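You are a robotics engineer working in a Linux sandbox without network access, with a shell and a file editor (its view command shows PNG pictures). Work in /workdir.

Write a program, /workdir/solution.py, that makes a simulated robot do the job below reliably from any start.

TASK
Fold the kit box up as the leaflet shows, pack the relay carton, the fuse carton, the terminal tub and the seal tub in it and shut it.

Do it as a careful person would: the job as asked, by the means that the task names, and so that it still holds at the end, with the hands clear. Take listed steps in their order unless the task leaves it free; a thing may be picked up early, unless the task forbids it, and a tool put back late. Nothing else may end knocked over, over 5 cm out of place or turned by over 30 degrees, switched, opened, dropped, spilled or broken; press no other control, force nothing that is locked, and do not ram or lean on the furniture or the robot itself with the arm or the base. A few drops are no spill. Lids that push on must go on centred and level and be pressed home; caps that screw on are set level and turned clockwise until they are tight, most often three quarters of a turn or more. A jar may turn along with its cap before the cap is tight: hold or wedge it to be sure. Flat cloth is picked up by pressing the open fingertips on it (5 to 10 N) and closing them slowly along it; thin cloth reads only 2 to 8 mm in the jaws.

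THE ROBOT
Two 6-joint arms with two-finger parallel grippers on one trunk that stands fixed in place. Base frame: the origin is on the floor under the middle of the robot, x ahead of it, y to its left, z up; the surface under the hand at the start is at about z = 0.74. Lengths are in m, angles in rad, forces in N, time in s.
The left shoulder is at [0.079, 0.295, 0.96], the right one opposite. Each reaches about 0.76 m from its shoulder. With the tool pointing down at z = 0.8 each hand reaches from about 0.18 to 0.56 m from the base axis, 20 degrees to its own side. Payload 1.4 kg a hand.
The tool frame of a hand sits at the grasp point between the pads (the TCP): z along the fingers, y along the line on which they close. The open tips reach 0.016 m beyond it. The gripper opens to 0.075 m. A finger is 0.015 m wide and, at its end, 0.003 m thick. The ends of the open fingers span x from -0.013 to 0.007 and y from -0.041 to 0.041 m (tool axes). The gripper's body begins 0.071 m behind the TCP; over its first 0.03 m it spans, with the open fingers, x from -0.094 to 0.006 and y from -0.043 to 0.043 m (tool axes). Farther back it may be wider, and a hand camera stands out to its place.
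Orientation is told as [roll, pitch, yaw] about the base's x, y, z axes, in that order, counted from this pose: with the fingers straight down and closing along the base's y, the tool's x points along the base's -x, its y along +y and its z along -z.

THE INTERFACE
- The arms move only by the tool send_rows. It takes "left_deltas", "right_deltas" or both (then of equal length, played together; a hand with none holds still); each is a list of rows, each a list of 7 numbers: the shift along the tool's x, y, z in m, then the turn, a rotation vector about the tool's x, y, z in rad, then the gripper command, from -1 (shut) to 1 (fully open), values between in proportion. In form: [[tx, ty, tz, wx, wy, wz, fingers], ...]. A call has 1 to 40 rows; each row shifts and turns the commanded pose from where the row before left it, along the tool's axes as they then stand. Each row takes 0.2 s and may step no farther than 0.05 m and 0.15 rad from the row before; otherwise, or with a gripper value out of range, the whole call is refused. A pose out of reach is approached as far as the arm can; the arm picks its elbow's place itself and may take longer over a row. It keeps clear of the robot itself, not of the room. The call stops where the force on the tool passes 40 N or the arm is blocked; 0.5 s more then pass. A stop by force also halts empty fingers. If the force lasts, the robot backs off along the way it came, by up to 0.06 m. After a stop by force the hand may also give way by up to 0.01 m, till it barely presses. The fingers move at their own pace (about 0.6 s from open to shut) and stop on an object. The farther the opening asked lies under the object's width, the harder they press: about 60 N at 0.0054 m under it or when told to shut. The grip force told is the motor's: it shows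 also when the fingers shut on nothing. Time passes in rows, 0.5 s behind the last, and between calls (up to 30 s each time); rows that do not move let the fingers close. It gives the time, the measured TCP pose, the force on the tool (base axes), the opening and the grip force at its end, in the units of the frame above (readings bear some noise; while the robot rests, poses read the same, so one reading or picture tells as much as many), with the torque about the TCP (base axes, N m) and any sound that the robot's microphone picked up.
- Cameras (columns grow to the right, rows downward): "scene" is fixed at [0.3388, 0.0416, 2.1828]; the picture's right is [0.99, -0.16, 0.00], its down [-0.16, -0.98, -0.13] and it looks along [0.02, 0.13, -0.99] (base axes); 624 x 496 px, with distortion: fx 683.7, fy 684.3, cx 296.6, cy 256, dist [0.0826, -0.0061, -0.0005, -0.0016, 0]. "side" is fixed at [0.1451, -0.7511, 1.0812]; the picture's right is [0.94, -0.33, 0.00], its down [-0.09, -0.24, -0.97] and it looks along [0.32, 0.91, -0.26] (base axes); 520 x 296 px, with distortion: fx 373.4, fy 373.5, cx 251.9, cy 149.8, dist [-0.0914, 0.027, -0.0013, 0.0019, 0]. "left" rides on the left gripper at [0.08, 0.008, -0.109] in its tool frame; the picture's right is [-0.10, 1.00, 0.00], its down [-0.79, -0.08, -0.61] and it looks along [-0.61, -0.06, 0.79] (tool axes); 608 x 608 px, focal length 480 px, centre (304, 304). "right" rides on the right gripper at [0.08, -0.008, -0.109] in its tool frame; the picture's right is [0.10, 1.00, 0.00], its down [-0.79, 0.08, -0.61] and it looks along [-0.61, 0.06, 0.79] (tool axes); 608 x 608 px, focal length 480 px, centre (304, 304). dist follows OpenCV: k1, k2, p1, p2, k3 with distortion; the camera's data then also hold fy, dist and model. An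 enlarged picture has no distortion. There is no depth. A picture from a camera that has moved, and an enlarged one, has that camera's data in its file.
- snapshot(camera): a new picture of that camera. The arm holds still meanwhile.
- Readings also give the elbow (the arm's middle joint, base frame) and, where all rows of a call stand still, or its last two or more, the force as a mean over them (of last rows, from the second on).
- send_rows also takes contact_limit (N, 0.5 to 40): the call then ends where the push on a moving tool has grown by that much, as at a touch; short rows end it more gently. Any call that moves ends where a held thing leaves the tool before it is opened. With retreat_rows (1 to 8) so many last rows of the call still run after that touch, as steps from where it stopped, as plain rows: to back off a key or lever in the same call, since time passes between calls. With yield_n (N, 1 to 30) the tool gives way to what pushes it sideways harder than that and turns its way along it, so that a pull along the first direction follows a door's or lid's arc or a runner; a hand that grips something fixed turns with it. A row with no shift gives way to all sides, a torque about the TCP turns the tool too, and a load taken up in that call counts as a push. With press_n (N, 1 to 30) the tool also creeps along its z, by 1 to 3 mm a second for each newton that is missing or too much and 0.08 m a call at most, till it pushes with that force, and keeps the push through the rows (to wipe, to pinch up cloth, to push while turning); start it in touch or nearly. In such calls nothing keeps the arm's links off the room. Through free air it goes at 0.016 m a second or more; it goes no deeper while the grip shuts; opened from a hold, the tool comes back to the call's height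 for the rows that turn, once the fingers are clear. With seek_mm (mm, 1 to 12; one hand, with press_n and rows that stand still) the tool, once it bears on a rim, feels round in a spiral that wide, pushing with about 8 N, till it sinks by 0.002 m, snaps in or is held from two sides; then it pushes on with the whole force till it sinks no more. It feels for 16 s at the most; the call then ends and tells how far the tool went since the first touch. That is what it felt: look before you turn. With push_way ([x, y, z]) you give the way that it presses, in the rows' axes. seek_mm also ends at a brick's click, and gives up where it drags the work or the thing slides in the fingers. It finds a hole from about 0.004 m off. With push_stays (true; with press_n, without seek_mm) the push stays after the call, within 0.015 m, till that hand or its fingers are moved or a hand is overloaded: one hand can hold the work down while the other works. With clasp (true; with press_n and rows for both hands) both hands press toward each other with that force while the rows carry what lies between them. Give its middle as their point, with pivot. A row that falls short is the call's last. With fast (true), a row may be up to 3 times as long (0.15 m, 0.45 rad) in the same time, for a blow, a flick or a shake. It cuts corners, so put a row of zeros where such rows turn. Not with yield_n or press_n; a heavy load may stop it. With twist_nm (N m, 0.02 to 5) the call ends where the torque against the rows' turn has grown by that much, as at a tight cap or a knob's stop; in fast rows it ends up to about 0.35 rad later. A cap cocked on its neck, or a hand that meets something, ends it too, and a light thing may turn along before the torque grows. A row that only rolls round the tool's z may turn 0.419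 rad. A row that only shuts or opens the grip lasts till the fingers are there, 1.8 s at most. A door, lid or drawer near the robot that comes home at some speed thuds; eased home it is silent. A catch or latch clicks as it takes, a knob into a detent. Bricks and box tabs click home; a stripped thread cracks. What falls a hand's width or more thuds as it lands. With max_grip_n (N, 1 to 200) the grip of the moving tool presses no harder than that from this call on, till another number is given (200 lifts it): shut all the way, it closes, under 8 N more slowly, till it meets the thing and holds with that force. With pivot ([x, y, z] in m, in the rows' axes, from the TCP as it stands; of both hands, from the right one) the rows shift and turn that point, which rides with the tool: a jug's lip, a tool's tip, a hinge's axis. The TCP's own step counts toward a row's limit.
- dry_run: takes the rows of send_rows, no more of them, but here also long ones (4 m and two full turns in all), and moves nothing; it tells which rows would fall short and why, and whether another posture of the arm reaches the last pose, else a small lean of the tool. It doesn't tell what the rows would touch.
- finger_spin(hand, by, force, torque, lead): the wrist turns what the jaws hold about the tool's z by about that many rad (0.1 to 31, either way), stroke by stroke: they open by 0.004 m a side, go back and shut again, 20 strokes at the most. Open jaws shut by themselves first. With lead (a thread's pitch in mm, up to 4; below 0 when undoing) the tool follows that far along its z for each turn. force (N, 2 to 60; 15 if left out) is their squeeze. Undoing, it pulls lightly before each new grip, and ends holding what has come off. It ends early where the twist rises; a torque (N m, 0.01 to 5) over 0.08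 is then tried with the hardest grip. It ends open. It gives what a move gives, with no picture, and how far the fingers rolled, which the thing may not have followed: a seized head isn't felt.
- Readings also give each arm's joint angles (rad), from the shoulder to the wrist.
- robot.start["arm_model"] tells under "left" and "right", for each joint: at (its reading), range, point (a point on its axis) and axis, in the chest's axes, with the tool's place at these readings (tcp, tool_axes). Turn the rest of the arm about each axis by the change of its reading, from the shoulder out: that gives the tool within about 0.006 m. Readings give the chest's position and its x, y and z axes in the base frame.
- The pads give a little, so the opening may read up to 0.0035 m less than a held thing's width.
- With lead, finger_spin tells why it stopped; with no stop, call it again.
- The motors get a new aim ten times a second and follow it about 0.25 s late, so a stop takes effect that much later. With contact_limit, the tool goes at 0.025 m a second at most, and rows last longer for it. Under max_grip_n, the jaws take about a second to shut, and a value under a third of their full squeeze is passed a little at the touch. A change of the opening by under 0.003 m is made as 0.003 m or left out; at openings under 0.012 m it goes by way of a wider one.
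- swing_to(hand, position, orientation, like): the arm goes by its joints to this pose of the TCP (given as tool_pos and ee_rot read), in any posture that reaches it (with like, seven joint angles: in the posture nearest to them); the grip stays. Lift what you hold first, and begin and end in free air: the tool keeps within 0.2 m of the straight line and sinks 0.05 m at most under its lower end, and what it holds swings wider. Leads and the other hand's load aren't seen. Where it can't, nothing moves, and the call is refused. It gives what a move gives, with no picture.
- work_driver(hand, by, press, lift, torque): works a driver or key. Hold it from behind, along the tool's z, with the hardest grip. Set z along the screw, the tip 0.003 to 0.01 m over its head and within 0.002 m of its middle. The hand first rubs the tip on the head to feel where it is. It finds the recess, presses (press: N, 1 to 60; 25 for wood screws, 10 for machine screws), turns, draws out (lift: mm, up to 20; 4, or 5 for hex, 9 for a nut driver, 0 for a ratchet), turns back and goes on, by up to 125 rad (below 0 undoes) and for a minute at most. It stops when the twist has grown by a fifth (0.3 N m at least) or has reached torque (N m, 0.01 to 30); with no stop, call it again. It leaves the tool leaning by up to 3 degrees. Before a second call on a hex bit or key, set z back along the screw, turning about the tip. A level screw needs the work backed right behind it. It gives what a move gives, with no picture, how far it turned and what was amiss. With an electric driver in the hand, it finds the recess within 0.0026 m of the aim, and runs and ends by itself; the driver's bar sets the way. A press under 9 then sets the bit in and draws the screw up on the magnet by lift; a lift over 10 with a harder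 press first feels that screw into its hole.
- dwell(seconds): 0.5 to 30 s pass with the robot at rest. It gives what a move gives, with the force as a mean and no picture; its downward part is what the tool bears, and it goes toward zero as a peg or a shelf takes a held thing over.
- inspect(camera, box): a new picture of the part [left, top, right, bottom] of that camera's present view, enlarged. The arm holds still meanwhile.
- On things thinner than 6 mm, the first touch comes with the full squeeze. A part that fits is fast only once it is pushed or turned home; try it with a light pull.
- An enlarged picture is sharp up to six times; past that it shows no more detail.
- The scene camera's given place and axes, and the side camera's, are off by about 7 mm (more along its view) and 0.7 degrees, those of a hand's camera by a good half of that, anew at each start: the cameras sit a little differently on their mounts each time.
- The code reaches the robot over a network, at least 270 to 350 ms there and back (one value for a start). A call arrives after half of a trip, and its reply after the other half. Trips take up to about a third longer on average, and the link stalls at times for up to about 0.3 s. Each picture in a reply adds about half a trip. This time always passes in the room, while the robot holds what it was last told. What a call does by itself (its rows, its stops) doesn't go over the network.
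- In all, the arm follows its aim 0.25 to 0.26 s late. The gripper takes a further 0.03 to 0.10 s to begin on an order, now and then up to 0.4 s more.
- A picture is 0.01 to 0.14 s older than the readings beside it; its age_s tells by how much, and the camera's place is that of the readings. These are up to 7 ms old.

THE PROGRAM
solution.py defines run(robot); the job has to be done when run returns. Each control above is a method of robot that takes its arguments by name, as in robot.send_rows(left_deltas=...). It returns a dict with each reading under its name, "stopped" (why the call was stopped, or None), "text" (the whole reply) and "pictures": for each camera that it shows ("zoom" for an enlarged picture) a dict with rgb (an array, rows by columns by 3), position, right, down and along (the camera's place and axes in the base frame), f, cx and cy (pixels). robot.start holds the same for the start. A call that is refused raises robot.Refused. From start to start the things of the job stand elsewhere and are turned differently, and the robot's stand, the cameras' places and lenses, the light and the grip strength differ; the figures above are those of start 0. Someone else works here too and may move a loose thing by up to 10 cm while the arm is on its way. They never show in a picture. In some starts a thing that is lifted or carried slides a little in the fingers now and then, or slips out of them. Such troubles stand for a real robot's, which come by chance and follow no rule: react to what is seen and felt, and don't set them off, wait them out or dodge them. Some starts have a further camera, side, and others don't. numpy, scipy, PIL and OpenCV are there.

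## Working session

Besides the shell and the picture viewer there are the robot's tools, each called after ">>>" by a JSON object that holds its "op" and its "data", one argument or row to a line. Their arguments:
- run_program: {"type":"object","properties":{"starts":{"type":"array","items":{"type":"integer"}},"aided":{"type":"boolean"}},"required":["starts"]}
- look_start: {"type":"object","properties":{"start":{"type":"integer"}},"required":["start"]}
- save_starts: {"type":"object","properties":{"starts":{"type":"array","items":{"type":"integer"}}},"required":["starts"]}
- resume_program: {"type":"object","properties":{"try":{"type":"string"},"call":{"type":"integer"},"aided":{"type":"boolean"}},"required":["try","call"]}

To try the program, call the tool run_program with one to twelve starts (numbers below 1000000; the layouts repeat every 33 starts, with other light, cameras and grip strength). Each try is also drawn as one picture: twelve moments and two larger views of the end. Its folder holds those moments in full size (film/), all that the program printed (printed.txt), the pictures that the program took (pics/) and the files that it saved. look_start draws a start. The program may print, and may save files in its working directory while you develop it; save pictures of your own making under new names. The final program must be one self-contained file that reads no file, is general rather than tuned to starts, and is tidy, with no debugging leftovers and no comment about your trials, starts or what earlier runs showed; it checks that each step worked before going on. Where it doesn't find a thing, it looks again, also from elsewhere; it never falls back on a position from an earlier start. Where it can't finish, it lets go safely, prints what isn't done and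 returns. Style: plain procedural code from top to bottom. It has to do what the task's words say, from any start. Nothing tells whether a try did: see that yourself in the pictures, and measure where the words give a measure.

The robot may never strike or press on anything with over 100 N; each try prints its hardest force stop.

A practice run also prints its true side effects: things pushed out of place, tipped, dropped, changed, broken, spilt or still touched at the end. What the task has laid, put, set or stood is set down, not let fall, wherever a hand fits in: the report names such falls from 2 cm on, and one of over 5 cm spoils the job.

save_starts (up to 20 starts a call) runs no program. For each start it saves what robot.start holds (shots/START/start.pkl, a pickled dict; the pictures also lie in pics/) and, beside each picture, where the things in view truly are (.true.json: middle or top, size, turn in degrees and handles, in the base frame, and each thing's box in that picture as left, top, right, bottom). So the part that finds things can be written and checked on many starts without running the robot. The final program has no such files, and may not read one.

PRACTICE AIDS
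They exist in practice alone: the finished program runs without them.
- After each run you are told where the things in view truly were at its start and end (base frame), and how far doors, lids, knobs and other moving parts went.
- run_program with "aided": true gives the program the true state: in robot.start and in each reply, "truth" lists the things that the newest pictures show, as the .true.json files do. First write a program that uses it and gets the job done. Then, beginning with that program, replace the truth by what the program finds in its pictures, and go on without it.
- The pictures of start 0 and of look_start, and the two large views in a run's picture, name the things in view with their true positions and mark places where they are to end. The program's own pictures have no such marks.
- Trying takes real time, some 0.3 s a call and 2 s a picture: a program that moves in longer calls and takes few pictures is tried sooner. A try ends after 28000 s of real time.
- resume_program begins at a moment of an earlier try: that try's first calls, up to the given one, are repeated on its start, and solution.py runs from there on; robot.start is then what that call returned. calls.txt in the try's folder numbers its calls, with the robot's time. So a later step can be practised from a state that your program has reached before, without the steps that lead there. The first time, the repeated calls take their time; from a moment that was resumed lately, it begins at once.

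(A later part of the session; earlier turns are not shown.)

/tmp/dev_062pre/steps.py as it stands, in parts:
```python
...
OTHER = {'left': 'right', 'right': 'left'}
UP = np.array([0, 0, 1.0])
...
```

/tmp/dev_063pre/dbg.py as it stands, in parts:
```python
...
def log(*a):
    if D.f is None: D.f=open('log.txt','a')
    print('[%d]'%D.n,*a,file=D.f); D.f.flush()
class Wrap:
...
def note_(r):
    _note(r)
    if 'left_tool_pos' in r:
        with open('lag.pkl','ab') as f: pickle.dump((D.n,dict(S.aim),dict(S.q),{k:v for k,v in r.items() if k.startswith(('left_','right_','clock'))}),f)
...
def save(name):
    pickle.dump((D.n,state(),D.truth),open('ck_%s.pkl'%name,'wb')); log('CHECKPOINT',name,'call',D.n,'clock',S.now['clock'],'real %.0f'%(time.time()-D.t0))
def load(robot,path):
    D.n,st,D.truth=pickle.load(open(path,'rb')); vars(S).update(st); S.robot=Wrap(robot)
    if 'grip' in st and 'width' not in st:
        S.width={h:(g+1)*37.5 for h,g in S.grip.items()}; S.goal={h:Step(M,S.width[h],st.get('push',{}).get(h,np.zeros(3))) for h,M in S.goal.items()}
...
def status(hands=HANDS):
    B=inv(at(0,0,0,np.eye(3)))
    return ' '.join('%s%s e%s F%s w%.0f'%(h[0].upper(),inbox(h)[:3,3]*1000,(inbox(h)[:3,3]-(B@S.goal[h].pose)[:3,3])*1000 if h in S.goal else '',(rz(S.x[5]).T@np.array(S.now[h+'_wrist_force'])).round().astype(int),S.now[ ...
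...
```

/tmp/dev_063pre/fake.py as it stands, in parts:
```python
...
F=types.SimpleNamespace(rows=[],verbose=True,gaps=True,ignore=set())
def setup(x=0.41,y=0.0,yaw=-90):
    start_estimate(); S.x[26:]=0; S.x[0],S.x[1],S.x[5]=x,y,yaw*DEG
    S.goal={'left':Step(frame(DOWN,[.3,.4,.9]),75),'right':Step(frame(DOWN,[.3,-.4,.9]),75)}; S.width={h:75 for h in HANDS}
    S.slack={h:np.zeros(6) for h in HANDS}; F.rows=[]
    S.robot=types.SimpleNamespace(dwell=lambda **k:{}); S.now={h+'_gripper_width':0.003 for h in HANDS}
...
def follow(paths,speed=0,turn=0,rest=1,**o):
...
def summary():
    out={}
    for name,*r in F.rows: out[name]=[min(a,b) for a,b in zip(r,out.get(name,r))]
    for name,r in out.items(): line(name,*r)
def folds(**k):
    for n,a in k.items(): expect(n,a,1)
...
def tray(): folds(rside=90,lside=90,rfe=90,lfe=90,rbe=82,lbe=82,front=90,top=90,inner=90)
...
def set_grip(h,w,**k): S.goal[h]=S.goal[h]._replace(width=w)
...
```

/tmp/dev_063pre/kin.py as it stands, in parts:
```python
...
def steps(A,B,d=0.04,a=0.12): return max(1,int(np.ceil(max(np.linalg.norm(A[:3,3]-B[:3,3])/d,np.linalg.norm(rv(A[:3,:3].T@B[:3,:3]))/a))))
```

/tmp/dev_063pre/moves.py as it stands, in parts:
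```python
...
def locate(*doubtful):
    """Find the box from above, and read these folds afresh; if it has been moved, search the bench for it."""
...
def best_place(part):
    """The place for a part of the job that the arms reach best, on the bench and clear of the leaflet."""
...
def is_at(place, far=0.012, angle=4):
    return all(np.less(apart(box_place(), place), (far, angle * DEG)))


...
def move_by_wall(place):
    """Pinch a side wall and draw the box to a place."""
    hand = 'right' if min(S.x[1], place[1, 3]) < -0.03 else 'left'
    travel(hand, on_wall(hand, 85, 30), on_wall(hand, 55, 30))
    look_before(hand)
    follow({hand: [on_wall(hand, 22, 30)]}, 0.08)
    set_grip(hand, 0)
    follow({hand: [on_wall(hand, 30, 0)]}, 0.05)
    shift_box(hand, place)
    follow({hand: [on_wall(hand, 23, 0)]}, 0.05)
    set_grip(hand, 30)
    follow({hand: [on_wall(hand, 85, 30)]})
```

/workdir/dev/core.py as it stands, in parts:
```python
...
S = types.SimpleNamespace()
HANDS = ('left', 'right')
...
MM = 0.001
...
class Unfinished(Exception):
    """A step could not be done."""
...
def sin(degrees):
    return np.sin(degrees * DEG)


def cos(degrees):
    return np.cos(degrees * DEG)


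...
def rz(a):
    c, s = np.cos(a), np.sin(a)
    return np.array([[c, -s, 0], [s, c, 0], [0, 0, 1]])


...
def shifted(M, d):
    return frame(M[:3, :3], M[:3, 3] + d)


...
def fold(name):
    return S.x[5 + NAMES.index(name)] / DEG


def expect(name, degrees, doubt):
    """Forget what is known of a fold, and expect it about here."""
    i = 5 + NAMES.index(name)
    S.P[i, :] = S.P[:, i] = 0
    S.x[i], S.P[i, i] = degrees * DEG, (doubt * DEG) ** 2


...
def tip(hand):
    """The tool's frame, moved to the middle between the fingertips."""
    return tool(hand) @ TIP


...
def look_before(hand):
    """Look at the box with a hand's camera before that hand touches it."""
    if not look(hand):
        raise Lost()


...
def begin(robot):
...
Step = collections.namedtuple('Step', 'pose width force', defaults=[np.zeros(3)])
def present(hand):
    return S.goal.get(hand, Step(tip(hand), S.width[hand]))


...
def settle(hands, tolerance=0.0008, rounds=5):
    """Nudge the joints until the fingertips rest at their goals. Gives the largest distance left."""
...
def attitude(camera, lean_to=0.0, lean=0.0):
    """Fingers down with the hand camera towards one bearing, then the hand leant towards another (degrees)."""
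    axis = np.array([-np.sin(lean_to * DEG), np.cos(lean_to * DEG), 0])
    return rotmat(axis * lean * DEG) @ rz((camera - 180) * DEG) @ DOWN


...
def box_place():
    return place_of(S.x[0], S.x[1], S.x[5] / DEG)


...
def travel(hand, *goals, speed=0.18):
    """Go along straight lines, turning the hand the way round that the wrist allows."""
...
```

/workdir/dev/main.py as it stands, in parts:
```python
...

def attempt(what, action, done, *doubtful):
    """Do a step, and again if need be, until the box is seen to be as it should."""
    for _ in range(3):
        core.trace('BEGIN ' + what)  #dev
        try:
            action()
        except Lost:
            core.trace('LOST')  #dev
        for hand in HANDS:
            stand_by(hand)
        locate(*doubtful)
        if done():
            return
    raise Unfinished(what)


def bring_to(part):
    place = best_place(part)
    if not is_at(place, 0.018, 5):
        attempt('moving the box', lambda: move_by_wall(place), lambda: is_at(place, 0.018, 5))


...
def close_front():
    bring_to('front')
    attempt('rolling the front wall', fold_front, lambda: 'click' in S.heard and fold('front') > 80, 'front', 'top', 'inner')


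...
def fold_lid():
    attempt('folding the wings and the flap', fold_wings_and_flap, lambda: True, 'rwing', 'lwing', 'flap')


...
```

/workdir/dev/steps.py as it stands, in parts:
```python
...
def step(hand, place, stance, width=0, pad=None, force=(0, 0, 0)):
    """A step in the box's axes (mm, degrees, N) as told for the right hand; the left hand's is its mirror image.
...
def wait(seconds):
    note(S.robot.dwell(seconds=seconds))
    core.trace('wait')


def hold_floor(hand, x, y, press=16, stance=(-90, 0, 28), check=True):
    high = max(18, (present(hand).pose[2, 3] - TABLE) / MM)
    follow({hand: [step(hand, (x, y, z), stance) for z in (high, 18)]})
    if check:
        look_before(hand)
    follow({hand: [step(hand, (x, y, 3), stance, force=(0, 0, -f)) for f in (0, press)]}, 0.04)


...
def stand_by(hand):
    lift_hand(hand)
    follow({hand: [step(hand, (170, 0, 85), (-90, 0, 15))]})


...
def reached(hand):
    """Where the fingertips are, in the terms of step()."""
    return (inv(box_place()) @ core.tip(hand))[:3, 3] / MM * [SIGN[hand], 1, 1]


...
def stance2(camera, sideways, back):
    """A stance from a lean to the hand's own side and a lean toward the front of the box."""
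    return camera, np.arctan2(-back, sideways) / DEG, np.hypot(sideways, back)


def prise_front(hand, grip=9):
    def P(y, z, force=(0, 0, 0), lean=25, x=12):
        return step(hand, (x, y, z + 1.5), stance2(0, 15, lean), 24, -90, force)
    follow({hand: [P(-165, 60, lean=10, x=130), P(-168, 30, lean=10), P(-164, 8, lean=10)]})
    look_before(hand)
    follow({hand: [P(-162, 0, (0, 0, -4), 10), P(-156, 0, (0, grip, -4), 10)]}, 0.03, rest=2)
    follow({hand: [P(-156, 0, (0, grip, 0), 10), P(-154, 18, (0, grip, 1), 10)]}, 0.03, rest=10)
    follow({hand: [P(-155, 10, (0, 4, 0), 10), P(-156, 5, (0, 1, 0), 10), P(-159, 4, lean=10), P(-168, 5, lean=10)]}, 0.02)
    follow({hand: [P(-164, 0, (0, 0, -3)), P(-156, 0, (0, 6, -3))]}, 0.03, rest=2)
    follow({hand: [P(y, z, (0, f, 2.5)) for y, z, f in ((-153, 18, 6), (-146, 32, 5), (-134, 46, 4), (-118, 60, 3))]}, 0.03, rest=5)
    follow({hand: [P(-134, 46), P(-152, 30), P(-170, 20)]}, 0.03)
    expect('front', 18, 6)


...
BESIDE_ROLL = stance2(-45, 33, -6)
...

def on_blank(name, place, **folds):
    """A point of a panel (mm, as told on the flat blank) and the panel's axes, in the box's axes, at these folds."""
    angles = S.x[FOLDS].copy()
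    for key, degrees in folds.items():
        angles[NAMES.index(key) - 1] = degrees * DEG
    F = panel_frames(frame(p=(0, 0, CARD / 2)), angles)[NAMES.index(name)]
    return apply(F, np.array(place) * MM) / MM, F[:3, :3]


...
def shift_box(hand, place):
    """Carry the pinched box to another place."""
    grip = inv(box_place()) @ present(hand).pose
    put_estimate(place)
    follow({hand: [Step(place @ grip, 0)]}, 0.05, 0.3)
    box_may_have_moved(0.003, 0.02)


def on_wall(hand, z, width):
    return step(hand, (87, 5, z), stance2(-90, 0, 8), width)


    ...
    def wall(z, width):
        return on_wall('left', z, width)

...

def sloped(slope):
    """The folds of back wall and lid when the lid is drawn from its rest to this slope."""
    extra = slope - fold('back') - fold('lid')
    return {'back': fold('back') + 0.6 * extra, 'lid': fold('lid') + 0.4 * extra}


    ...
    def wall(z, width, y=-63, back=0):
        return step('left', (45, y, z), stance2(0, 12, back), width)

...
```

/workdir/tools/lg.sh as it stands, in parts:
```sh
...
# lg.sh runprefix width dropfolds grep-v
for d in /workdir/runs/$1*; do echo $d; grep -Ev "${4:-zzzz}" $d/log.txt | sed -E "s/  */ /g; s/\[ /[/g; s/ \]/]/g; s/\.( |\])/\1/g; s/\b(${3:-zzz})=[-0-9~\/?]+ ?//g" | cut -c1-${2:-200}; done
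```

```bash
cd /workdir; cat /tmp/t3.py; cat tools/rehall.py; cat dev/fake.py | head -80; cat dev/clash.py
```

```text
import sys; sys.path.insert(0,'/workdir/dev')
from fake import *
F.verbose=False
def fpts(R):
    P=[]
    for s in np.linspace(0,60,61):
        x0=np.interp(s,(0,28,46,60),(-5,-30,-46,-62))-1; t=np.interp(s,(0,28,46,60),(2.2,7,13,19))
        for x in np.linspace(x0,6,12):
            for y in (-t,t): P.append((x,y,-s))
    return np.array(P)@R.T
def offset(st,ang,inset):
    P=fpts(attitude(*st)); n=np.array([0,sin(ang),cos(ang)]); k=P[:,0]<inset
    h=P[k]@n; j=h.argmax(); return h[j],P[k][j]@[0,-cos(ang),sin(ang)],P[:,2].min()
for st in [stance2(c,s,b) for c in (-90,-115,-140) for s,b in ((52,0),(44,0),(44,15),(52,12))]:
    out=[]
    for place in ((0.44,0,-90),(0.385,-0.12,-101),(0.39,0,-92)):
        setup(*place); folds(rside=87,lside=87,rfe=88,lfe=88,rbe=88,lbe=88)
        S.goal['right']=step('right',(33,14,3),BESIDE_ROLL)
        def under(a):
            h,r,low=offset(st,a,16); p,ax=on_blank('inner',(67,-136+r,-1.5-h),front=a); p[2]=max(p[2],1-low)
            return step('left',p,st,0,force=3*ax[:,2])
        S.goal['left']=under(0); F.rows=[]
        follow({'left':[under(a) for a in range(0,101,10)]}); r=F.rows[0]
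        out.append('j %.2f %s gap %.0f x %.0f z %.0f'%(r[1][0],r[1][1],r[2][0]*1000,r[3][0]*1000,r[4][0]*1000))
    print(np.round(st),' | '.join(out),[np.round(offset(st,a,16)[:2]).tolist() for a in (0,45,90)])
import sys; sys.path.insert(0,'/workdir/dev')
from fake import *
import fake,main,moves,items
core.S.heard='click'
def loc(*a): pass
main.locate=moves.locate=loc; main.bring_to=lambda p:None
class H(str):
    def __contains__(s,k): return True
setup(*map(float,sys.argv[2:5])); S.stand=frame(p=(9,0,TABLE)); S.edge=0.2
for h in HANDS: S.goal[h]=step(h,(170,0,85),(-90,0,15))
_f=steps.follow
def f2(paths,*a,**k):
    S.heard='click'; _f(paths,*a,**k); name=sys._getframe(1).f_code.co_name; r=F.rows[-1]; F.rows[-1]=(name,*r[1:]); line(name+' '+'+'.join(h[0] for h in paths),*r[1:])
F.verbose=False; steps.follow=moves.follow=core.follow=f2
def once(what,action,done,*d):
    print('--',what); action()
    for h in HANDS: stand_by(h)
main.attempt=once; main.best_place=lambda p:box_place()
exec(sys.argv[1])
"""offline rehearsal: replaces follow/look by geometric checks"""
import sys,core,clash
from core import *
np.set_printoptions(precision=0,suppress=True,linewidth=190)
F=types.SimpleNamespace(rows=[],verbose=True,gaps=True,ignore=set())
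def setup(x=0.41,y=0.0,yaw=-90):
    start_estimate(); S.x[26:]=0; S.x[0],S.x[1],S.x[5]=x,y,yaw*DEG
    S.goal={'left':Step(frame(DOWN,[.3,.4,.9]),75),'right':Step(frame(DOWN,[.3,-.4,.9]),75)}; S.width={h:75 for h in HANDS}
    S.slack={h:np.zeros(6) for h in HANDS}; F.rows=[]
    S.robot=types.SimpleNamespace(dwell=lambda **k:{}); S.now={h+'_gripper_width':0.003 for h in HANDS}
def card_gap(A,N,skip=(),r=None):
    r=np.where(np.isin(N,('fore','wrist','nose')),0.032,0)
    Fr=panel_frames(box_pose(),S.x[FOLDS]); best=(9,'','')
    for i,o in enumerate(OUTLINES):
        if NAMES[i] in skip or (abs(Fr[i][2,2])>0.999 and apply(Fr[i],[*o[0],0])[2]<TABLE+.005): continue
        L=apply(inv(Fr[i]),A); k=np.nonzero((abs(L[:,2])<0.05)&(L[:,:2]>o.min(0)-.05).all(1)&(L[:,:2]<o.max(0)+.05).all(1))[0]
        if not len(k): continue
        L=L[k]; d=np.where(within(o,L[:,:2]),abs(L[:,2]),cKDTree(RIM_POINT[RIM_PANEL==i]).query(L)[0])-CARD/2-r[k]; j=d.argmin(); best=min(best,(d[j],N[k[j]],NAMES[i]))
    return best
def follow(paths,speed=0,turn=0,rest=1,**o):
    n=max(map(len,paths.values())); jm=(9,);gp=(9,);mx=(9,);mz=(9,);cg=(9,'','',0)
    for k in range(n):
        new={h:p[min(k,len(p)-1)] for h,p in paths.items()}
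        far=max(apart(S.goal[h].pose,v.pose)[0] for h,v in new.items())
        for s in ((0.33,.66,1) if far>0.04 else (1,)):
            M={h:between(S.goal[h].pose,new[h].pose,s) if h in new else S.goal[h].pose for h in HANDS}; q={h:ik(h,M[h]@inv(TIP)) for h in HANDS}
            W={h:S.goal[h].width+s*(new[h].width-S.goal[h].width) if h in new else S.goal[h].width for h in HANDS}
            for h in new:
                bad=apart(fk(h,q[h]),M[h]@inv(TIP))[0]; qq=q[h]+push_torques(h,q[h],new[h].force)/STIFFNESS
                m=np.minimum(qq-Q_LOW,Q_HIGH-qq); m[2]=min(m[2],qq[2]+1.33-0.25); jm=min(jm,(m.min()-bad*10,h[0]+str(m.argmin()+1),k))
                if F.gaps:
                    A,N,r=clash.arm(h,q[h],W[h]); i=(A[:,0]-r+9*(A[:,2]-r>0.885)).argmin(); mx=min(mx,(A[i,0]-r[i],N[i]))
                    i=(A[:,2]+9*(N=='finger')).argmin(); mz=min(mz,(A[i,2]-TABLE,N[i]))
                    cg=min(cg,(*card_gap(A,N,F.ignore),k))
            if F.gaps:
                gp=min(gp,(*clash.gap(q['left'],W['left'],q['right'],W['right']),k))
                f={h:S.goal[h].force+s*(new.get(h,S.goal[h]).force-S.goal[h].force) for h in HANDS}
                if max(np.linalg.norm(v) for v in f.values())>1:
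                    c={h:q[h]+push_torques(h,q[h],f[h])/STIFFNESS for h in HANDS}; g=clash.gap(c['left'],W['left'],c['right'],W['right']); gp=min(gp,(g[0],'CMD '+g[1],g[2],k))
        for h in new: S.goal[h]=new[h]
    name=sys._getframe(1).f_code.co_name; F.rows.append((name,jm,gp,mx,mz,cg))
    if F.verbose: line(name+' '+'+'.join(h[0] for h in paths),jm,gp,mx,mz,cg)
def line(name,jm,gp,mx,mz,cg):
    print('%-14s j %.2f %s@%d'%(name,*jm),*(['gap %.0f %s/%s@%d'%(gp[0]*1000,*gp[1:]),'x %.0f %s'%(mx[0]*1000,mx[1]),'z %.0f %s'%(mz[0]*1000,mz[1]),'card %.0f %s/%s@%d'%(cg[0]*1000,*cg[1:]) if cg[0]<0.03 else ''] if F.gaps else []))
def summary():
    out={}
    for name,*r in F.rows: out[name]=[min(a,b) for a,b in zip(r,out.get(name,r))]
    for name,r in out.items(): line(name,*r)
def folds(**k):
    for n,a in k.items(): expect(n,a,1)
def ears(): folds(rside=72,lside=72,rfe=82,lfe=82,rbe=82,lbe=82)
def tray(): folds(rside=90,lside=90,rfe=90,lfe=90,rbe=82,lbe=82,front=90,top=90,inner=90)
core.follow=follow; core.look=lambda *a,**k:True; core.settle=lambda *a,**k:0; core.tip=lambda h:S.goal[h].pose; core.note=lambda r:None
def set_grip(h,w,**k): S.goal[h]=S.goal[h]._replace(width=w)
core.set_grip=set_grip
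core.trace=lambda t:None; core.look_before=lambda h:None
import steps
from steps import *
def clear(h,st,skip=()):
    q=ik(h,st.pose@inv(TIP)); A,N,r=clash.arm(h,q,st.width); return card_gap(A,N,skip)
def jm(h,st):
    M=st.pose@inv(TIP); q=ik(h,M); m=np.minimum(q-Q_LOW,Q_HIGH-q); m[2]=min(m[2],q[2]+1.33-0.25); return m.min()-10*apart(fk(h,q),M)[0],m.argmin()+1
def low(h,st):
    q=ik(h,st.pose@inv(TIP)); A,N,r=clash.arm(h,q,st.width); return (A[:,2]+9*(N=='finger')).min()-TABLE,(A[:,0]-r+9*(A[:,2]-r>0.885)).min()
core.report=lambda *a:None
steps.reached=lambda h:(inv(at(0,0,0,np.eye(3)))@S.goal[h].pose)[:3,3]/MM*[SIGN[h],1,1]
def ph_sides():
    for h in ('right','left'): raise_side(h); stand_by('left'); stand_by('right')
    for h in HANDS: turn_ears(h); stand_by('left'); stand_by('right')
def ph_front():
    folds(rside=87,lside=87,rfe=88,lfe=88,rbe=88,lbe=88); stand_by('right'); stand_by('left'); F.rows=[]
    hold_floor('right',33,14,18,stance2(-45,33,-6)); prise_front('left'); roll_front('left'); lock_front('left')
def ph_raise(): tray(); stand_by('right'); stand_by('left'); F.rows=[]; raise_lid(box_place())
def ph_wings():
    tray(); folds(back=48,lid=20); S.goal['left']=step('left',(32,-12,3),stance2(20,26,14)); S.goal['right']=step('right',(170,100,100),stance2(-90,52,12)); fold_wings_and_flap()
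def ph_shut():
    tray(); folds(back=43,lid=18,rwing=92,lwing=92,flap=70); stand_by('right'); stand_by('left'); F.rows=[]; shut_lid()
PH=dict(sides=ph_sides,front=ph_front,rais=ph_raise,wings=ph_wings,shut=ph_shut)
"""offline clearance model (dev only)"""
from core import *
from scipy.spatial import ConvexHull
from functools import lru_cache
def fill(part,step=0.006):
    h=ConvexHull(part,qhull_options='QJ'); out=[]
    for t in part[h.simplices]:
        n=int(max(np.linalg.norm(t-np.roll(t,1,0),axis=1))/step)+1
        a,b=np.meshgrid(np.arange(n+1),np.arange(n+1)); k=a+b<=n
        out.append(t[0]+np.outer(a[k]/n,t[1]-t[0])+np.outer(b[k]/n,t[2]-t[0]))
    P=np.vstack(out); return P[np.unique((P/step*1.5).round(),axis=0,return_index=True)[1]]
def lump(xs,ys,zs): return np.array([(x,y,z) for x in xs for y in ys for z in zs],float)*MM
@lru_cache(None)
def cloud(w):
    parts=gripper_parts(w*MM)[3:]
    P=[fill(p,0.003) for p in parts]; names=['finger']*len(P)
    for n,p in (('body',lump((-100,6),(-43,43),(-68,-92))),('motor',lump((-73,-15),(-29,29),(-92,-200))),('stalk',lump((-15,70),(-8,8),(-120,-135))),('cam',lump((68,102),(-18,18),(-103,-138)))):
        P.append(fill(p)); names.append(n)
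    return np.vstack(P),np.concatenate([[n]*len(p) for n,p in zip(names,P)])
def arm(h,q,w):
    M,pts,ax=links(h,q); P,N=cloud(round(w)); P=apply(M,P)
    s=np.linspace(0,1,25)[:,None]
    rods=np.vstack([pts[2]+s*(pts[3]-pts[2]),pts[3]+s[::3]*(pts[4]-pts[3]),pts[4]-s[::3]*ax[4]*0.068])
    return np.vstack([P,rods]),np.r_[N,['fore']*25,['wrist']*9,['nose']*9],np.r_[np.zeros(len(P)),[0.035]*25,[0.035]*18]
def gap(qL,wL,qR,wR):
    A,NA,rA=arm('left',qL,wL); B,NB,rB=arm('right',qR,wR); best=(9,)
    for k in (rB==0,rB>0):
        d,i=cKDTree(B[k]).query(A); d=d-rA-rB[k][i]-0.012*(rA>0)-0.012*(rB[k][i]>0); j=d.argmin(); best=min(best,(d[j],NA[j],NB[k][i[j]]))
    return best
```

```bash
cd /workdir; cat > /tmp/t4.py <<'E'
import sys; sys.path.insert(0,'/workdir/dev')
from fake import *
F.verbose=False
def fpts(R):
    P=[]
    for s in np.linspace(0,60,121):
        x0=np.interp(s,(0,28,46,60),(-5,-30,-46,-62))-1; t=np.interp(s,(0,28,46,60),(2.2,7,13,19))
        for x in np.linspace(x0,6,24):
            for y in (-t,t): P.append((x,y,-s))
    return np.array(P)@R.T
def offset(st,ang,inset):
    P=fpts(attitude(*st)); n=np.array([0,sin(ang),cos(ang)]); k=P[:,0]<inset
    h=P[k]@n; j=h.argmax(); return h[j],P[k][j]@[0,-cos(ang),sin(ang)],P[:,2].min()
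for cam,s,b in [(-90,52,0),(-90,56,0),(-100,52,0),(-90,54,-10),(-80,54,0),(-80,54,10),(-70,56,15),(60,48,0),(60,45,15),(45,42,15)]:
    st=stance2(cam,s,b); out=[]
    for place in ((0.44,0,-90),(0.435,-0.11,-95)):
        setup(*place); folds(rside=87,lside=87,rfe=88,lfe=88,rbe=88,lbe=88)
        S.goal['right']=step('right',(33,14,3),BESIDE_ROLL)
        def under(a):
            h,r,low=offset(st,a,16); p,ax=on_blank('inner',(67,-134+r,-1.5-h),front=a); p[2]=max(p[2],1-low)
            return step('left',p,st,0,force=3*ax[:,2])
        S.goal['left']=under(0); F.rows=[]
        follow({'left':[under(a) for a in range(0,81,10)]}); r=F.rows[0]
        out.append('j %.2f %s gap %.0f x %.0f z %.0f'%(r[1][0],r[1][1],r[2][0]*1000,r[3][0]*1000,r[4][0]*1000))
    print((cam,s,b),' | '.join(out),[(*np.round(offset(st,a,16)[:2]).astype(int).tolist(),int(np.degrees(np.arctan((offset(st,a,20)[0]-offset(st,a,10)[0])/10)))) for a in (0,25,50,75)])
E
python3 /tmp/t4.py
```

```text
(-90, 52, 0) j 0.61 l3 gap 118 x 177 z 21 | j 0.74 l5 gap 119 x 186 z 21 [(21, -28, 49), (31, -17, 58), (35, -2, 60), (33, 12, 57)]
(-90, 56, 0) j 0.57 l5 gap 122 x 178 z 14 | j 0.67 l5 gap 123 x 188 z 14 [(18, -27, 44), (28, -17, 55), (32, -3, 57), (31, 11, 55)]
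(-100, 52, 0) j 0.63 l5 gap 124 x 182 z 8 | j 0.71 l5 gap 125 x 192 z 8 [(22, 5, 49), (24, -16, 51), (28, -6, 55), (28, 7, 53)]
(-90, 54, -10) j 0.53 l5 gap 109 x 189 z 2 | j 0.57 l5 gap 110 x 201 z 2 [(20, 0, 46), (30, -24, 59), (37, -9, 64), (38, 7, 63)]
(-80, 54, 0) j 0.59 l3 gap 117 x 173 z 18 | j 0.72 l5 gap 118 x 184 z 18 [(27, -30, 57), (38, -16, 64), (41, 2, 64), (36, 19, 61)]
(-80, 54, 10) j 0.45 l3 gap 129 x 160 z 18 | j 0.68 l3 gap 130 x 172 z 18 [(28, -22, 57), (35, -8, 61), (35, 7, 60), (29, 21, 53)]
(-70, 56, 15) j 0.38 l3 gap 133 x 159 z 7 | j 0.59 l4 gap 132 x 172 z 7 [(34, -17, 60), (38, -1, 62), (35, 15, 59), (25, 28, 49)]
(60, 48, 0) j -0.00 l6 gap 109 x 221 z 31 | j 0.20 l6 gap 109 x 228 z 31 [(76, 45, 67), (50, 64, 59), (18, 73, 47), (13, 15, 25)]
(60, 45, 15) j 0.12 l6 gap 111 x 195 z 29 | j 0.26 l6 gap 110 x 201 z 29 [(64, 62, 0), (38, 60, 30), (15, 14, 34), (7, 19, 6)]
(45, 42, 15) j 0.39 l3 gap 113 x 206 z 35 | j 0.53 l6 gap 113 x 214 z 35 [(74, 50, 0), (47, 47, 3), (23, 63, 31), (8, 17, 10)]
```

```bash
cd /workdir; for s in 064_start26 064_start3 063_start6; do echo $s; awk '/BEGIN rolling/{f=1} /STAGE close_front|UNFINISHED/{f=0} f' runs/$s/log.txt | sed -E "s/  */ /g; s/\[ /[/g; s/ \]/]/g; s/\.( |\])/\1/g; s/\b(rside|lside|rbe|lbe|rfe|lfe)=[-0-9~\/?]+ ?//g; s/ e\[[^]]*\]//g; s/\([0-9]+ -?[0-9]+ [0-9]+ y[-0-9]+ t[0-9]+\)//" | grep -E "roll_front|lock_front|click|heard" | grep -E "inner=(7|8|9|10)[0-9]|click" | cut -c1-130 | head -19; done
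```

```text
064_start26
[339] lock_front R[51.2 -63.4 44.7] F[1 2 16] w0 | front=89 top=80 inner=86 
[340] lock_front R[49.6 -63.3 47.6] F[1 1 6] w0 | front=89 top=80 inner=86 
[341] lock_front R[51.5 -64 44.1] F[0 2 20] w0 | front=89 top=81 inner=85 
[342] lock_front R[49.3 -66.4 55.4] F[1 0 -3] w0 | front=89 top=72 inner=94 
[348] lock_front R[50.4 -63 45] F[1 -2 18] w0 | front=89 top=71 inner=105 
[349] lock_front R[48.5 -62.7 48.1] F[1 0 6] w0 | front=89 top=70 inner=105 
[350] lock_front R[50.6 -63 44.5] F[1 0 23] w0 | front=89 top=71 inner=104 
[351] lock_front R[49.3 -65.5 54.3] F[0 1 -2] w0 | front=89 top=66 inner=102 
[357] TEXT ['heard: click, click']
[357] lock_front R[50.6 -62.2 44.1] F[0 -1 17] w0 | front=89 top=81 inner=98 
[358] lock_front R[50.8 -62.4 43.7] F[0 -1 19] w0 | front=89 top=81 inner=98 
[359] lock_front R[49.2 -65 54.6] F[0 0 -2] w0 | front=89 top=81 inner=98 
[361] lock_front L[-30.7 -60.2 70.6] F[0 0 -1] w30 R[86.7 -63.3 85] F[0 3 -2] w0 | front=89 top=81 inner=98 
064_start3
[245] roll_front L[-23.1 -54.7 20.8] F[-2 -1 2] w18 | front=88 top=76 inner=87 
[254] lock_front R[55.5 -65.9 42.9] F[-1 0 21] w0 | front=89 top=77 inner=92 
[255] lock_front R[54.1 -65 45.9] F[-1 0 9] w0 | front=89 top=76 inner=92 
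[256] lock_front R[55.9 -65.6 42] F[0 -1 23] w0 | front=89 top=76 inner=92 
[257] lock_front R[56.3 -63.6 48.2] F[0 0 -1] w0 | front=90 top=76 inner=93 
[259] lock_front L[-24.6 -58.6 21.4] F[2 4 1] w9 | front=90 top=71 inner=109 
[260] lock_front L[-24.5 -56.9 21.1] F[-1 -3 2] w9 | front=90 top=71 inner=109 
[261] lock_front R[57.5 -63.7 45] F[0 -1 15] w0 | front=90 top=71 inner=109 
[263] lock_front R[57.8 -63.8 43.7] F[1 0 21] w0 | front=90 top=70 inner=108 
[264] lock_front R[55.5 -63.9 46.6] F[3 -1 10] w0 | front=90 top=70 inner=108 
[265] lock_front R[57.8 -63.7 42.6] F[1 -1 23] w0 | front=90 top=70 inner=108 
[266] lock_front R[57.2 -62.2 48.8] F[0 0 0] w0 | front=89 top=70 inner=105 
[268] lock_front L[-27.5 -59.2 19.2] F[1 4 0] w9 | front=90 top=71 inner=109 
[269] lock_front L[-27.4 -57.3 19.5] F[-2 -2 2] w9 | front=90 top=71 inner=109 
[270] lock_front R[58.5 -63.9 44.7] F[2 0 14] w0 | front=90 top=71 inner=109 
[272] lock_front R[59 -64.1 42.9] F[2 -3 21] w0 | front=90 top=70 inner=108 
[273] lock_front R[56.6 -64.2 46.2] F[3 -2 9] w0 | front=90 top=71 inner=107 
[274] lock_front R[58.5 -64.3 42.2] F[2 -1 25] w0 | front=90 top=71 inner=107 
[275] lock_front R[56.7 -63.9 48.2] F[1 0 -2] w0 | front=89 top=71 inner=104 
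063_start6
[264] lock_front L[-28.3 -60.5 22.7] F[-1 0 4] w10 | front=90 top=70 inner=105 
```

```bash
cd /workdir; cp -r dev /tmp/dev_064; python3 - <<'E'
import re
p='dev/steps.py'; s=open(p).read()
a=s.index("def prise_front("); b=s.index("def on_blank(")
s=s[:a]+s[b:]
a=s.index("def on_wall("); b=s.index("def sloped(")
new='''def on_wall(hand, z, width, tilt=0):
    """The jaws about a side wall, with the tray tilted about the foot of that wall."""
    return step(hand, (87 + 22 * sin(tilt), 5, z), stance2(-90, tilt, 8), width)


def take_wall(hand):
    travel(hand, on_wall(hand, 85, 30), on_wall(hand, 55, 30))
    look_before(hand)
    follow({hand: [on_wall(hand, 22, 30)]}, 0.08)
    set_grip(hand, 0)


def slip_under(hand, under, place, tilt):
    """Tilt the tray by a side wall with the other hand, bring it to a place, and lay a flat panel on this hand's finger."""
    other = OTHER[hand]
    take_wall(other)
    follow({other: [on_wall(other, 34, 0, tilt)]}, 0.05, 0.4)
    shift_box(other, place)
    beside = under(out=48)
    follow({hand: [beside._replace(pose=shifted(beside.pose, UP * 0.08)), beside, under()]}, 0.1)
    settle([hand], 0.003, 2)
    follow({other: [on_wall(other, 23, 0, 4)]}, 0.05, 0.4)
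    set_grip(other, 30)
    follow({other: [on_wall(other, 70, 30)]})


BESIDE_ROLL = stance2(-45, 33, -6)


def raise_front(place):
    def under(front=0, out=0, push=0):
        below = np.interp(front, (0, 25, 50, 80), (20, 27, 30, 28))
        point, _ = on_blank('inner', (62 + out, np.interp(front, (0, 80), (-146, -126)), -1.5 - below), front=front, top=0, inner=0)
        point[2] = max(point[2], 4)
        return step('left', point, stance2(-93, 53, 0), 0, force=push * np.array([-0.5, sin(front), cos(front)]))
    slip_under('left', under, place, 20)
    follow({'left': [under(push=2)]})
    hold_floor('right', 16, 8, 22, BESIDE_ROLL, False)
    follow({'left': [under(a, 0, f) for a, f in ((12, 4), (25, 4.5), (40, 3.5), (55, 3), (70, 3), (84, 3))]}, 0.05)
    wait(5)
    follow({'left': [under(65), under(45), under(30), under(28, 48)]}, 0.06)
    expect('front', 38, 8)


def roll_point(front, top, inner, bite, lean):
    """Where a fingertip bears on the outside of the inner wall near its edge, and the slope of that contact."""
    angles = np.cumsum([front, top, inner])
    slope = min(lean, 90 - angles[2])
    y = -66.5 - cos(angles) @ [43, 6.9, 39.8] - 1.5 * sin(angles[2]) + bite * sin(slope)
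    z = 1.5 + sin(angles) @ [43, 6.9, 39.8] - 1.5 * cos(angles[2]) - bite * cos(slope)
    return y, z, slope


def work(hand, goal, way, most, lag):
    """Go to a step, pushing harder and harder one way while the fingertips lag (mm). Gives whether they get there."""
    way = rz(S.x[5]) @ way
    for extra in range(0, most + 1, 2):
        follow({hand: [goal._replace(force=goal.force + extra * way)]}, 0.04, rest=2)
        if (goal.pose - tip(hand))[:3, 3] @ way < lag * MM:
            return True
    return False


ROLL = [  # front, top, inner, lean, opening, push
    (28, 7, 6, 25, 0, 4), (42, 7, 6, 25, 0, 3), (58, 6, 5, 22, 0, 2.5), (75, 6, 5, 18, 14, 2.5), (90, 8, 7, 12, 24, 3),
    (92, 18, 14, 8, 32, 7), (92, 32, 12, 6, 36, 6), (92, 48, 10, 6, 42, 5), (92, 68, 9, 10, 46, 5), (91, 85, 12, 14, 46, 8)]
FOLD_DOWN = [  # height of the outer fingertip, opening, lean, downward push
    (35, 39, 14, 8), (28, 39, 8, 12), (24, 37, 3, 10), (20, 31, 0, 7), (17, 24, 0, 3), (17, 18, 0, 1)]


def roll_front(hand):
    """Push the front wall upright and on over its top, till the inner wall lies level over the tray."""
    def P(front, top, inner, lean, width=0, push=0, off=0, x=29):
        y, z, slope = roll_point(*np.maximum([front, top, inner], [fold('front'), fold('top'), fold('inner')]), 13, lean - 10)
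        return step(hand, (x, y - 3 * max(cos(slope), 0) - off, max(z, 3)), stance2(0, 30 - 0.5 * lean, lean), width, 90,
                    (0, push * cos(slope), push * sin(slope)))
    beside = P(0, 0, 0, 20, off=22, x=150)
    follow({hand: [beside._replace(pose=shifted(beside.pose, UP * 0.03)), P(0, 0, 0, 22, off=22, x=90), P(0, 0, 0, 25, off=18)]})
    look_before(hand)
    follow({hand: [P(0, 0, 0, 25)] + [P(*row) for row in ROLL[:6] if row[0] > fold('front')]}, 0.04)
    if not work(hand, P(*ROLL[6]), [0, 1, 0], 6, 10):
        return False
    follow({hand: [P(*row) for row in ROLL[7:]]}, 0.04)
    return work(hand, P(*ROLL[-1]), -UP, 6, 6) and reached(hand)[1] > -72


def on_front(hand, z, width, lean=0, down=0, back=0, y=-68):
    """The outer finger on the outside of the front wall."""
    return step(hand, (30, y, z), stance2(0, 30 - 0.5 * max(lean, 0), lean), width, -90, (0, back, -down))


def straddle_front(hand):
    """Stand a front wall that is curled already upright with the outer finger, the inner one over the inner wall."""
    def P(front, off=0, up=0, push=0):
        point, _ = on_blank('front', (30, -100, -1.5), front=front)
        return on_front(hand, point[2] + up, 48, 28, back=push, y=point[1] - off)
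    follow({hand: [P(fold('front'), 20, 60), P(fold('front'), 20)]})
    follow({hand: [P(front, push=2.5) for front in np.linspace(fold('front'), 90, 4)]}, 0.04)
    return True


def fold_down(hand):
    """Press the inner wall down into the tray with the inner finger, while the outer one backs the front wall."""
    return all(work(hand, on_front(hand, z, width, lean, down, 3), -UP, 12, 5) for z, width, lean, down in FOLD_DOWN)


def lock_front(hand):
    """Squeeze the inner wall to the front wall, then ease the grip while the other hand presses the tabs home."""
    def about(z, back, width=0):
        return step(hand, (30, -60 - (z > 20) * 3, z), stance2(0, 30, back), width)

    def on_top(z, push=0):
        return step(other, (52, -62, z), stance2(-80, 36, 0), force=(0, 0, -push))
    other = OTHER[hand]
    for k in range(3):
        set_grip(hand, 0, max_grip_n=200)
        for back in (3, 6, 9, 12):
            follow({hand: [about(17, back)]}, 0.03, 0.2, rest=2)
            if S.now[hand + '_gripper_width'] < 0.0115:
                break
        if S.now[hand + '_gripper_width'] < 0.006:
            break
        follow({hand: [about(17, 0)]}, 0.03, 0.2)
        if k == 0:
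            follow({other: [step(other, (x, 14, z), BESIDE_ROLL) for x, z in ((33, 3), (56, 60))] + [on_top(62), on_top(56)]}, 0.1)
            settle([other], 0.0015, 2)
        for squeeze in (16, 10, 6):
            follow({other: [on_top(47), on_top(47, 6)]}, 0.03)
            follow({hand: [about(17, 0)]}, rest=4, max_grip_n=squeeze)
            follow({other: [on_top(46, 20)]}, rest=5)
            if 'click' in S.heard:
                break
        follow({other: [on_top(47), on_top(57)]})
        if 'click' in S.heard:
            break
        set_grip(hand, 20)
    if S.width[other] == 0 and reached(other)[2] > 30:
        follow({other: [step(other, (90, -62, 85), stance2(-80, 36, 0))]})
    return 'click' in S.heard


def fold_front(hand='left'):
    S.heard = ''
    hold_floor(OTHER[hand], 33, 14, 20, BESIDE_ROLL)
    folds = {'front': 45}
    if (straddle_front if fold('top') + fold('inner') > 85 else roll_front)(hand):
        folds = {'front': 52, 'top': 54, 'inner': max(fold('inner'), 4)}
        if fold_down(hand):
            folds = {'front': 90, 'top': 84, 'inner': 95} if lock_front(hand) else {'front': 52, 'top': 52, 'inner': 56}
    M, width, _ = present(hand)
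    follow({hand: [Step(M, width), Step(M, max(width, 36)), Step(shifted(M, rz(S.x[5]) @ [0, -0.015, 0.05]), max(width, 36))]},
           0.06, max_grip_n=200)
    for name, degrees in folds.items():
        expect(name, degrees, 2 if 'click' in S.heard else 6)
    for name in ('rside', 'lside', 'rfe', 'lfe') * ('click' in S.heard):
        expect(name, 90, 1.5)


def raise_lid(place):
    def under(back=0, lid=0, out=0, push=0):
        angle = back + lid
        point, _ = on_blank('lid', (96 + out, np.interp(angle, (30, 90), (168, 196)), -1.5), back=back, lid=lid)
        point += [0, 7 * sin(angle), -18 * max(cos(angle), 0)]
        point[2] = max(point[2], 2)
        return step('right', point, stance2(-90, 52, 12), 0, force=(0, -push * sin(angle), push * cos(angle)))
    slip_under('right', under, place, 10)
    hold_floor('left', 32, -12, 18, stance2(20, 26, 14), False)
    follow({'right': [under(b, 5, 0, f) for b, f in ((10, 3), (20, 3), (35, 2), (50, 1.5), (65, 1.5), (80, 1.5), (92, 2))]}, 0.05)
    follow({'right': [under(91, a, 0, f) for a, f in ((15, 4), (28, 4), (40, 3))]}, 0.05)
    wait(10)
    follow({'right': [under(b, a) for b, a in ((75, 30), (60, 24), (45, 15))] + [under(42, 12, 45)]}, 0.06)
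    expect('back', 48, 6)
    expect('lid', 20, 6)


'''
s=s[:a]+new+s[b:]
open(p,'w').write(s)
p='dev/moves.py'; s=open(p).read()
s=s.replace("""    travel(hand, on_wall(hand, 85, 30), on_wall(hand, 55, 30))
    look_before(hand)
    follow({hand: [on_wall(hand, 22, 30)]}, 0.08)
    set_grip(hand, 0)
""","    take_wall(hand)\n")
open(p,'w').write(s)
p='dev/main.py'; s=open(p).read()
s=s.replace('''    for _ in range(3):
        core.trace('BEGIN ' + what)  #dev
''','''    for _ in range(3):
        if done():
            return
        core.trace('BEGIN ' + what)  #dev
''').replace('''        locate(*doubtful)
        if done():
            return
    raise Unfinished(what)''','''        locate(*doubtful)
    if not done():
        raise Unfinished(what)''')
s=s.replace('''    if not is_at(place, 0.018, 5):
        attempt(''','''    attempt(''')
s=s.replace('''    bring_to('front')
    attempt('rolling the front wall', fold_front, lambda: 'click' in S.heard and fold('front') > 80, 'front', 'top', 'inner')
''','''    def lift_and_roll():
        attempt('raising the front wall', lambda: raise_front(best_place('front')), lambda: fold('front') > 22, 'front')
        bring_to('front')
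        fold_front()
    attempt('rolling the front wall', lift_and_roll, lambda: 'click' in S.heard and fold('front') > 80, 'front', 'top', 'inner')
''')
s=s.replace("fold_wings_and_flap, lambda: True,","fold_wings_and_flap, lambda: fold('flap') > 40,")
open(p,'w').write(s)
E
grep -n "def stance2" -A3 dev/steps.py; python3 - <<'E'
import sys; sys.path.insert(0,'/workdir/dev')
from fake import *
import steps
steps.travel=lambda h,*g,**k: follow({h:list(g)})
steps.work=lambda h,g,*a: follow({h:[g]}) or True
S.heard='click'
for place in ((0.44,0,-90),(0.43,-0.17,-99)):
    setup(*place); folds(rside=87,lside=87,rfe=88,lfe=88,rbe=88,lbe=88); F.verbose=False; S.heard='click'
    for h in HANDS: S.goal[h]=step(h,(170,0,85),(-90,0,15))
    S.now={h+'_gripper_width':0.009 for h in HANDS}
    raise_front(box_place())
    for h in HANDS: stand_by(h)
    hold_floor('right', 33, 14, 20, BESIDE_ROLL); roll_front('left'); fold_down('left'); lock_front('left')
    for h in HANDS: stand_by(h)
    folds(front=52,top=52,inner=56); hold_floor('right', 33, 14, 20, BESIDE_ROLL); straddle_front('left')
    for h in HANDS: stand_by(h)
    summary(); print()
E
```

```text
116:def stance2(camera, sideways, back):
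117-    """A stance from a lean to the hand's own side and a lean toward the front of the box."""
118-    return camera, np.arctan2(-back, sideways) / DEG, np.hypot(sideways, back)
119-
<lambda>       j 0.59 r4@0 gap 41 finger/body@0 x 307 finger z 70 cam card 1 finger/lfe@0
take_wall      j 0.78 r4@0 gap 163 body/nose@0 x 326 cam z 104 body card 12 finger/rside@0
slip_under     j 0.63 l5@1 gap 159 body/finger@0 x 192 cam z 16 body card -1 finger/rside@0
shift_box      j 1.02 r4@0 gap 238 body/body@0 x 326 cam z 97 body card 3 finger/rside@0
raise_front    j 0.60 l5@0 gap 103 body/body@5 x 192 cam z 16 body card 19 finger/lside@0
hold_floor     j 0.59 r4@0 gap 127 CMD finger/finger@0 x 374 cam z 52 body card 2 finger/rside@0
lift_hand      j 0.59 r4@1 gap 44 finger/body@1 x 194 cam z 22 body card -1 finger/lfe@0
stand_by       j 0.60 l4@0 gap 73 nose/fore@0 x 337 finger z 118 body card 23 finger/inner@0
roll_front     j 0.36 l3@0 gap 55 finger/body@2 x 194 body z 96 body card -1 finger/inner@0
lock_front     j 0.66 r4@1 gap 44 body/body@0 x 275 cam z 52 body card -1 finger/lfe@0
straddle_front j 0.82 l3@1 gap 54 CMD finger/fore@3 x 257 finger z 88 body card -1 finger/inner@3

<lambda>       j 0.70 l3@0 gap 41 finger/body@0 x 293 finger z 70 cam card 1 finger/lfe@0
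take_wall      j 0.99 r4@0 gap 173 nose/nose@0 x 301 cam z 104 body card 12 finger/rside@0
slip_under     j 0.71 l4@0 gap 159 body/finger@0 x 209 cam z 16 body card -1 finger/rside@0
shift_box      j 1.06 r4@0 gap 238 body/body@0 x 293 cam z 97 body card 3 finger/rside@0
raise_front    j 0.71 l5@3 gap 103 body/body@5 x 209 cam z 16 body card 19 finger/lside@0
hold_floor     j 0.63 r4@0 gap 124 CMD body/body@0 x 344 cam z 52 body card 2 finger/rside@0
lift_hand      j 0.63 r4@1 gap 35 CMD nose/fore@1 x 219 cam z 22 body card -1 finger/lfe@0
stand_by       j 0.16 l3@0 gap 56 nose/fore@0 x 346 finger z 118 body card 23 finger/inner@0
roll_front     j 0.72 l4@0 gap 51 CMD nose/fore@3 x 182 body z 96 body card -1 finger/inner@0
lock_front     j 0.67 r4@1 gap 44 body/body@0 x 248 cam z 52 body card -1 finger/lfe@0
straddle_front j 0.50 l3@0 gap 42 CMD nose/fore@3 x 242 finger z 88 body card -1 finger/inner@3
```

```bash
cd /workdir; cat > dev/go.py <<'E'
"""development driver: stages with checkpoints"""
from dbg import *
import dbg, main, traceback, glob, subprocess
def find_ck(robot):
    t=robot.start['clock']
    out=subprocess.run('grep -H CHECKPOINT /workdir/runs/0[6-9]*/log.txt /workdir/runs/[1-9]*/log.txt',shell=True,capture_output=True,text=True).stdout
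    best=None
    for l in out.splitlines():
        w=l.split(); 
        if abs(float(w[w.index('clock')+1])-t)<0.06:
            p=os.path.dirname(l.split(':')[0])+'/ck_%s.pkl'%w[2]; st=pickle.load(open(p,'rb'))[1]
            if np.allclose(st['now']['left_tool_pos'],robot.start['left_tool_pos'],atol=1e-3): best=p,w[2]
    return best
def go(robot,last=None,first=None,ck=None):
    names=[f.__name__ for f in main.STAGES]; k=0
    if ck: load(robot,glob.glob('/workdir/runs/'+ck)[0]); k=names.index(first)
    elif robot.start['clock']>1:
        p,name=find_ck(robot); load(robot,p); k=names.index(first or name)+(first is None); log('FROM',p)
    else: begin(Wrap(robot))
    try:
        for f in main.STAGES[k:names.index(last)+1 if last else 99]:
            f(); log('STAGE',f.__name__,status([])); save(f.__name__)
        print('done',status([]))
    except Unfinished as e: log('UNFINISHED',e); print('UNFINISHED',e)
    except Exception: log('CRASH',traceback.format_exc()); print('CRASH',traceback.format_exc()[-300:])
E
cat > solution.py <<'E'
import sys; sys.path.insert(0,'/workdir/dev')
from go import *
def run(robot): go(robot,'close_front')
E
grep CHECKPOINT runs/064_start2/log.txt runs/063_start6/log.txt; cat > tools/seg.sh <<'E'
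#!/bin/bash
# seg.sh run 'from' 'to' width dropfolds grepv
for d in /workdir/runs/$1*; do echo $d; awk "/$2/{f=1} f; /$3/{f=0}" $d/log.txt | grep -Ev "${6:-zzzz}" | sed -E "s/  */ /g; s/\[ /[/g; s/ \]/]/g; s/\.( |\])/\1/g; s/([0-9])\.[0-9]([] ])/\1\2/g; s/\b(${5:-zzz})=[-0-9~\/?]+ ?//g" | cut -c1-${4:-200}; done
E
chmod +x tools/seg.sh
```

```text
runs/064_start2/log.txt:[29] CHECKPOINT look_round call 29 clock 50.4 real 52
runs/064_start2/log.txt:[104] CHECKPOINT make_ready call 104 clock 186.8 real 180
runs/064_start2/log.txt:[231] CHECKPOINT fold_sides call 231 clock 627.8 real 744
runs/063_start6/log.txt:[250] CHECKPOINT fold_sides call 250 clock 570.5 real 660
```

>>> {"op": "resume_program", "data": {
  "try": "064_start2",
  "call": 231,
  "aided": true
}}

```text
start 2: the program crashed; ended at 629 s after 0 calls; force stops 0; side effects: none; picture: runs/065_start2/film.png
truly, at the start (base frame, m): kit box middle [0.444, 0.012, 0.741], turned -74.0 degrees; relay carton middle [0.414, 0.278, 0.755], turned 76.0 degrees; kit box inside top [0.446, 0.012, 0.743], turned -74.0 degrees; fuse carton middle [0.516, 0.301, 0.75], turned -23.0 degrees; terminal tub middle [0.356, -0.194, 0.753], turned -150.0 degrees; seal tub middle [0.526, -0.25, 0.751], turned 46.0 degrees; kit box left front ear middle [0.328, 0.091, 0.741], turned to -0.0 degrees (shut 90.0, open 0.0); kit box inner wall middle [0.312, -0.025, 0.741], turned to -0.0 degrees (shut 90.0, open 0.0); kit box right front ear middle [0.387, -0.116, 0.741], turned to -0.0 degrees (shut 90.0, open 0.0); kit box wall top middle [0.335, -0.019, 0.741], turned to -0.0 degrees (shut 90.0, open 0.0); kit box front wall middle [0.359, -0.012, 0.741], turned to -0.0 degrees (shut 90.0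, open 0.0); kit box left side middle [0.415, 0.116, 0.741], turned to 0.0 degrees (shut 90.0, open 0.0); kit box right side middle [0.474, -0.092, 0.741], turned to 0.0 degrees (shut 90.0, open 0.0); kit box left back ear middle [0.499, 0.14, 0.741], turned to 0.0 degrees (shut 90.0, open 0.0); kit box back wall middle [0.529, 0.036, 0.741], turned to -0.0 degrees (shut 90.0, open 0.0); kit box right back ear middle [0.558, -0.068, 0.741], turned to 0.0 degrees (shut 90.0, open 0.0)
truly, at the end (base frame, m): kit box middle [0.442, 0.0, 0.742], turned -90.0 degrees; relay carton middle [0.414, 0.278, 0.755], turned 76.0 degrees; kit box inside top [0.444, 0.0, 0.743], turned -90.0 degrees; fuse carton middle [0.516, 0.301, 0.75], turned -23.0 degrees; terminal tub middle [0.396, -0.26, 0.753], turned -85.0 degrees; seal tub middle [0.396, -0.349, 0.751], turned 125.0 degrees; kit box left side middle [0.443, 0.088, 0.763], turned to 85.0 degrees (shut 90.0, open 0.0); kit box right side middle [0.441, -0.089, 0.763], turned to 84.0 degrees (shut 90.0, open 0.0); kit box left front ear middle [0.377, 0.062, 0.765], turned to 84.4 degrees (shut 90.0, open 0.0); kit box left back ear middle [0.507, 0.063, 0.765], turned to 87.6 degrees (shut 90.0, open 0.0); kit box right back ear middle [0.504, -0.065, 0.765], turned to 91.0 degrees (shut 90.0, open 0.0); kit box right front ear middle [0.375, -0.062, 0.766], turned to 83.7 degrees (shut 90.0, open 0.0); kit box left lid wing middle [0.617, 0.096, 0.742], turned to 0.0 degrees (shut 90.0, open 0.0); kit box front wall middle [0.354, 0.001, 0.742], turned to 0.0 degrees (shut 90.0, open 0.0); kit box back wall middle [0.53, -0.001, 0.741], turned to -0.0 degrees (shut 90.0, open 0.0); kit box right lid wing middle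 [0.615, -0.1, 0.742], turned to 0.0 degrees (shut 90.0, open 0.0)
truly, parts that move: kit box left front ear turns from 90 (shut) to 0 (open) degrees: -0 at the start, -16.7 to 141.3 on the way, 84.4 at the end; kit box inner wall turns from 90 (shut) to 0 (open) degrees: -0 at the start, -0 to -0 on the way, -0 at the end; kit box right front ear turns from 90 (shut) to 0 (open) degrees: -0 at the start, -18.2 to 140.5 on the way, 83.7 at the end; kit box wall top turns from 90 (shut) to 0 (open) degrees: -0 at the start, -0 to -0 on the way, 0 at the end; kit box front wall turns from 90 (shut) to 0 (open) degrees: -0 at the start, -0.1 to 0.1 on the way, 0 at the end; kit box left side turns from 90 (shut) to 0 (open) degrees: 0 at the start, 0 to 141.9 on the way, 85 at the end; kit box right side turns from 90 (shut) to 0 (open) degrees: 0 at the start, 0 to 142.4 on the way, 84 at the end; kit box left back ear turns from 90 (shut) to 0 (open) degrees: 0 at the start, -16.7 to 148.9 on the way, 87.6 at the end
Traceback (most recent call last):
  File "solution.py", line 3, in run
    def run(robot): go(robot,'close_front')
                    ~~^^^^^^^^^^^^^^^^^^^^^
  File "/workdir/dev/go.py", line 18, in go
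    p,name=find_ck(robot); load(robot,p); k=names.index(first or name)+(first is None); log('FROM',p)
    ^^^^^^
TypeError: cannot unpack non-iterable NoneType object
```

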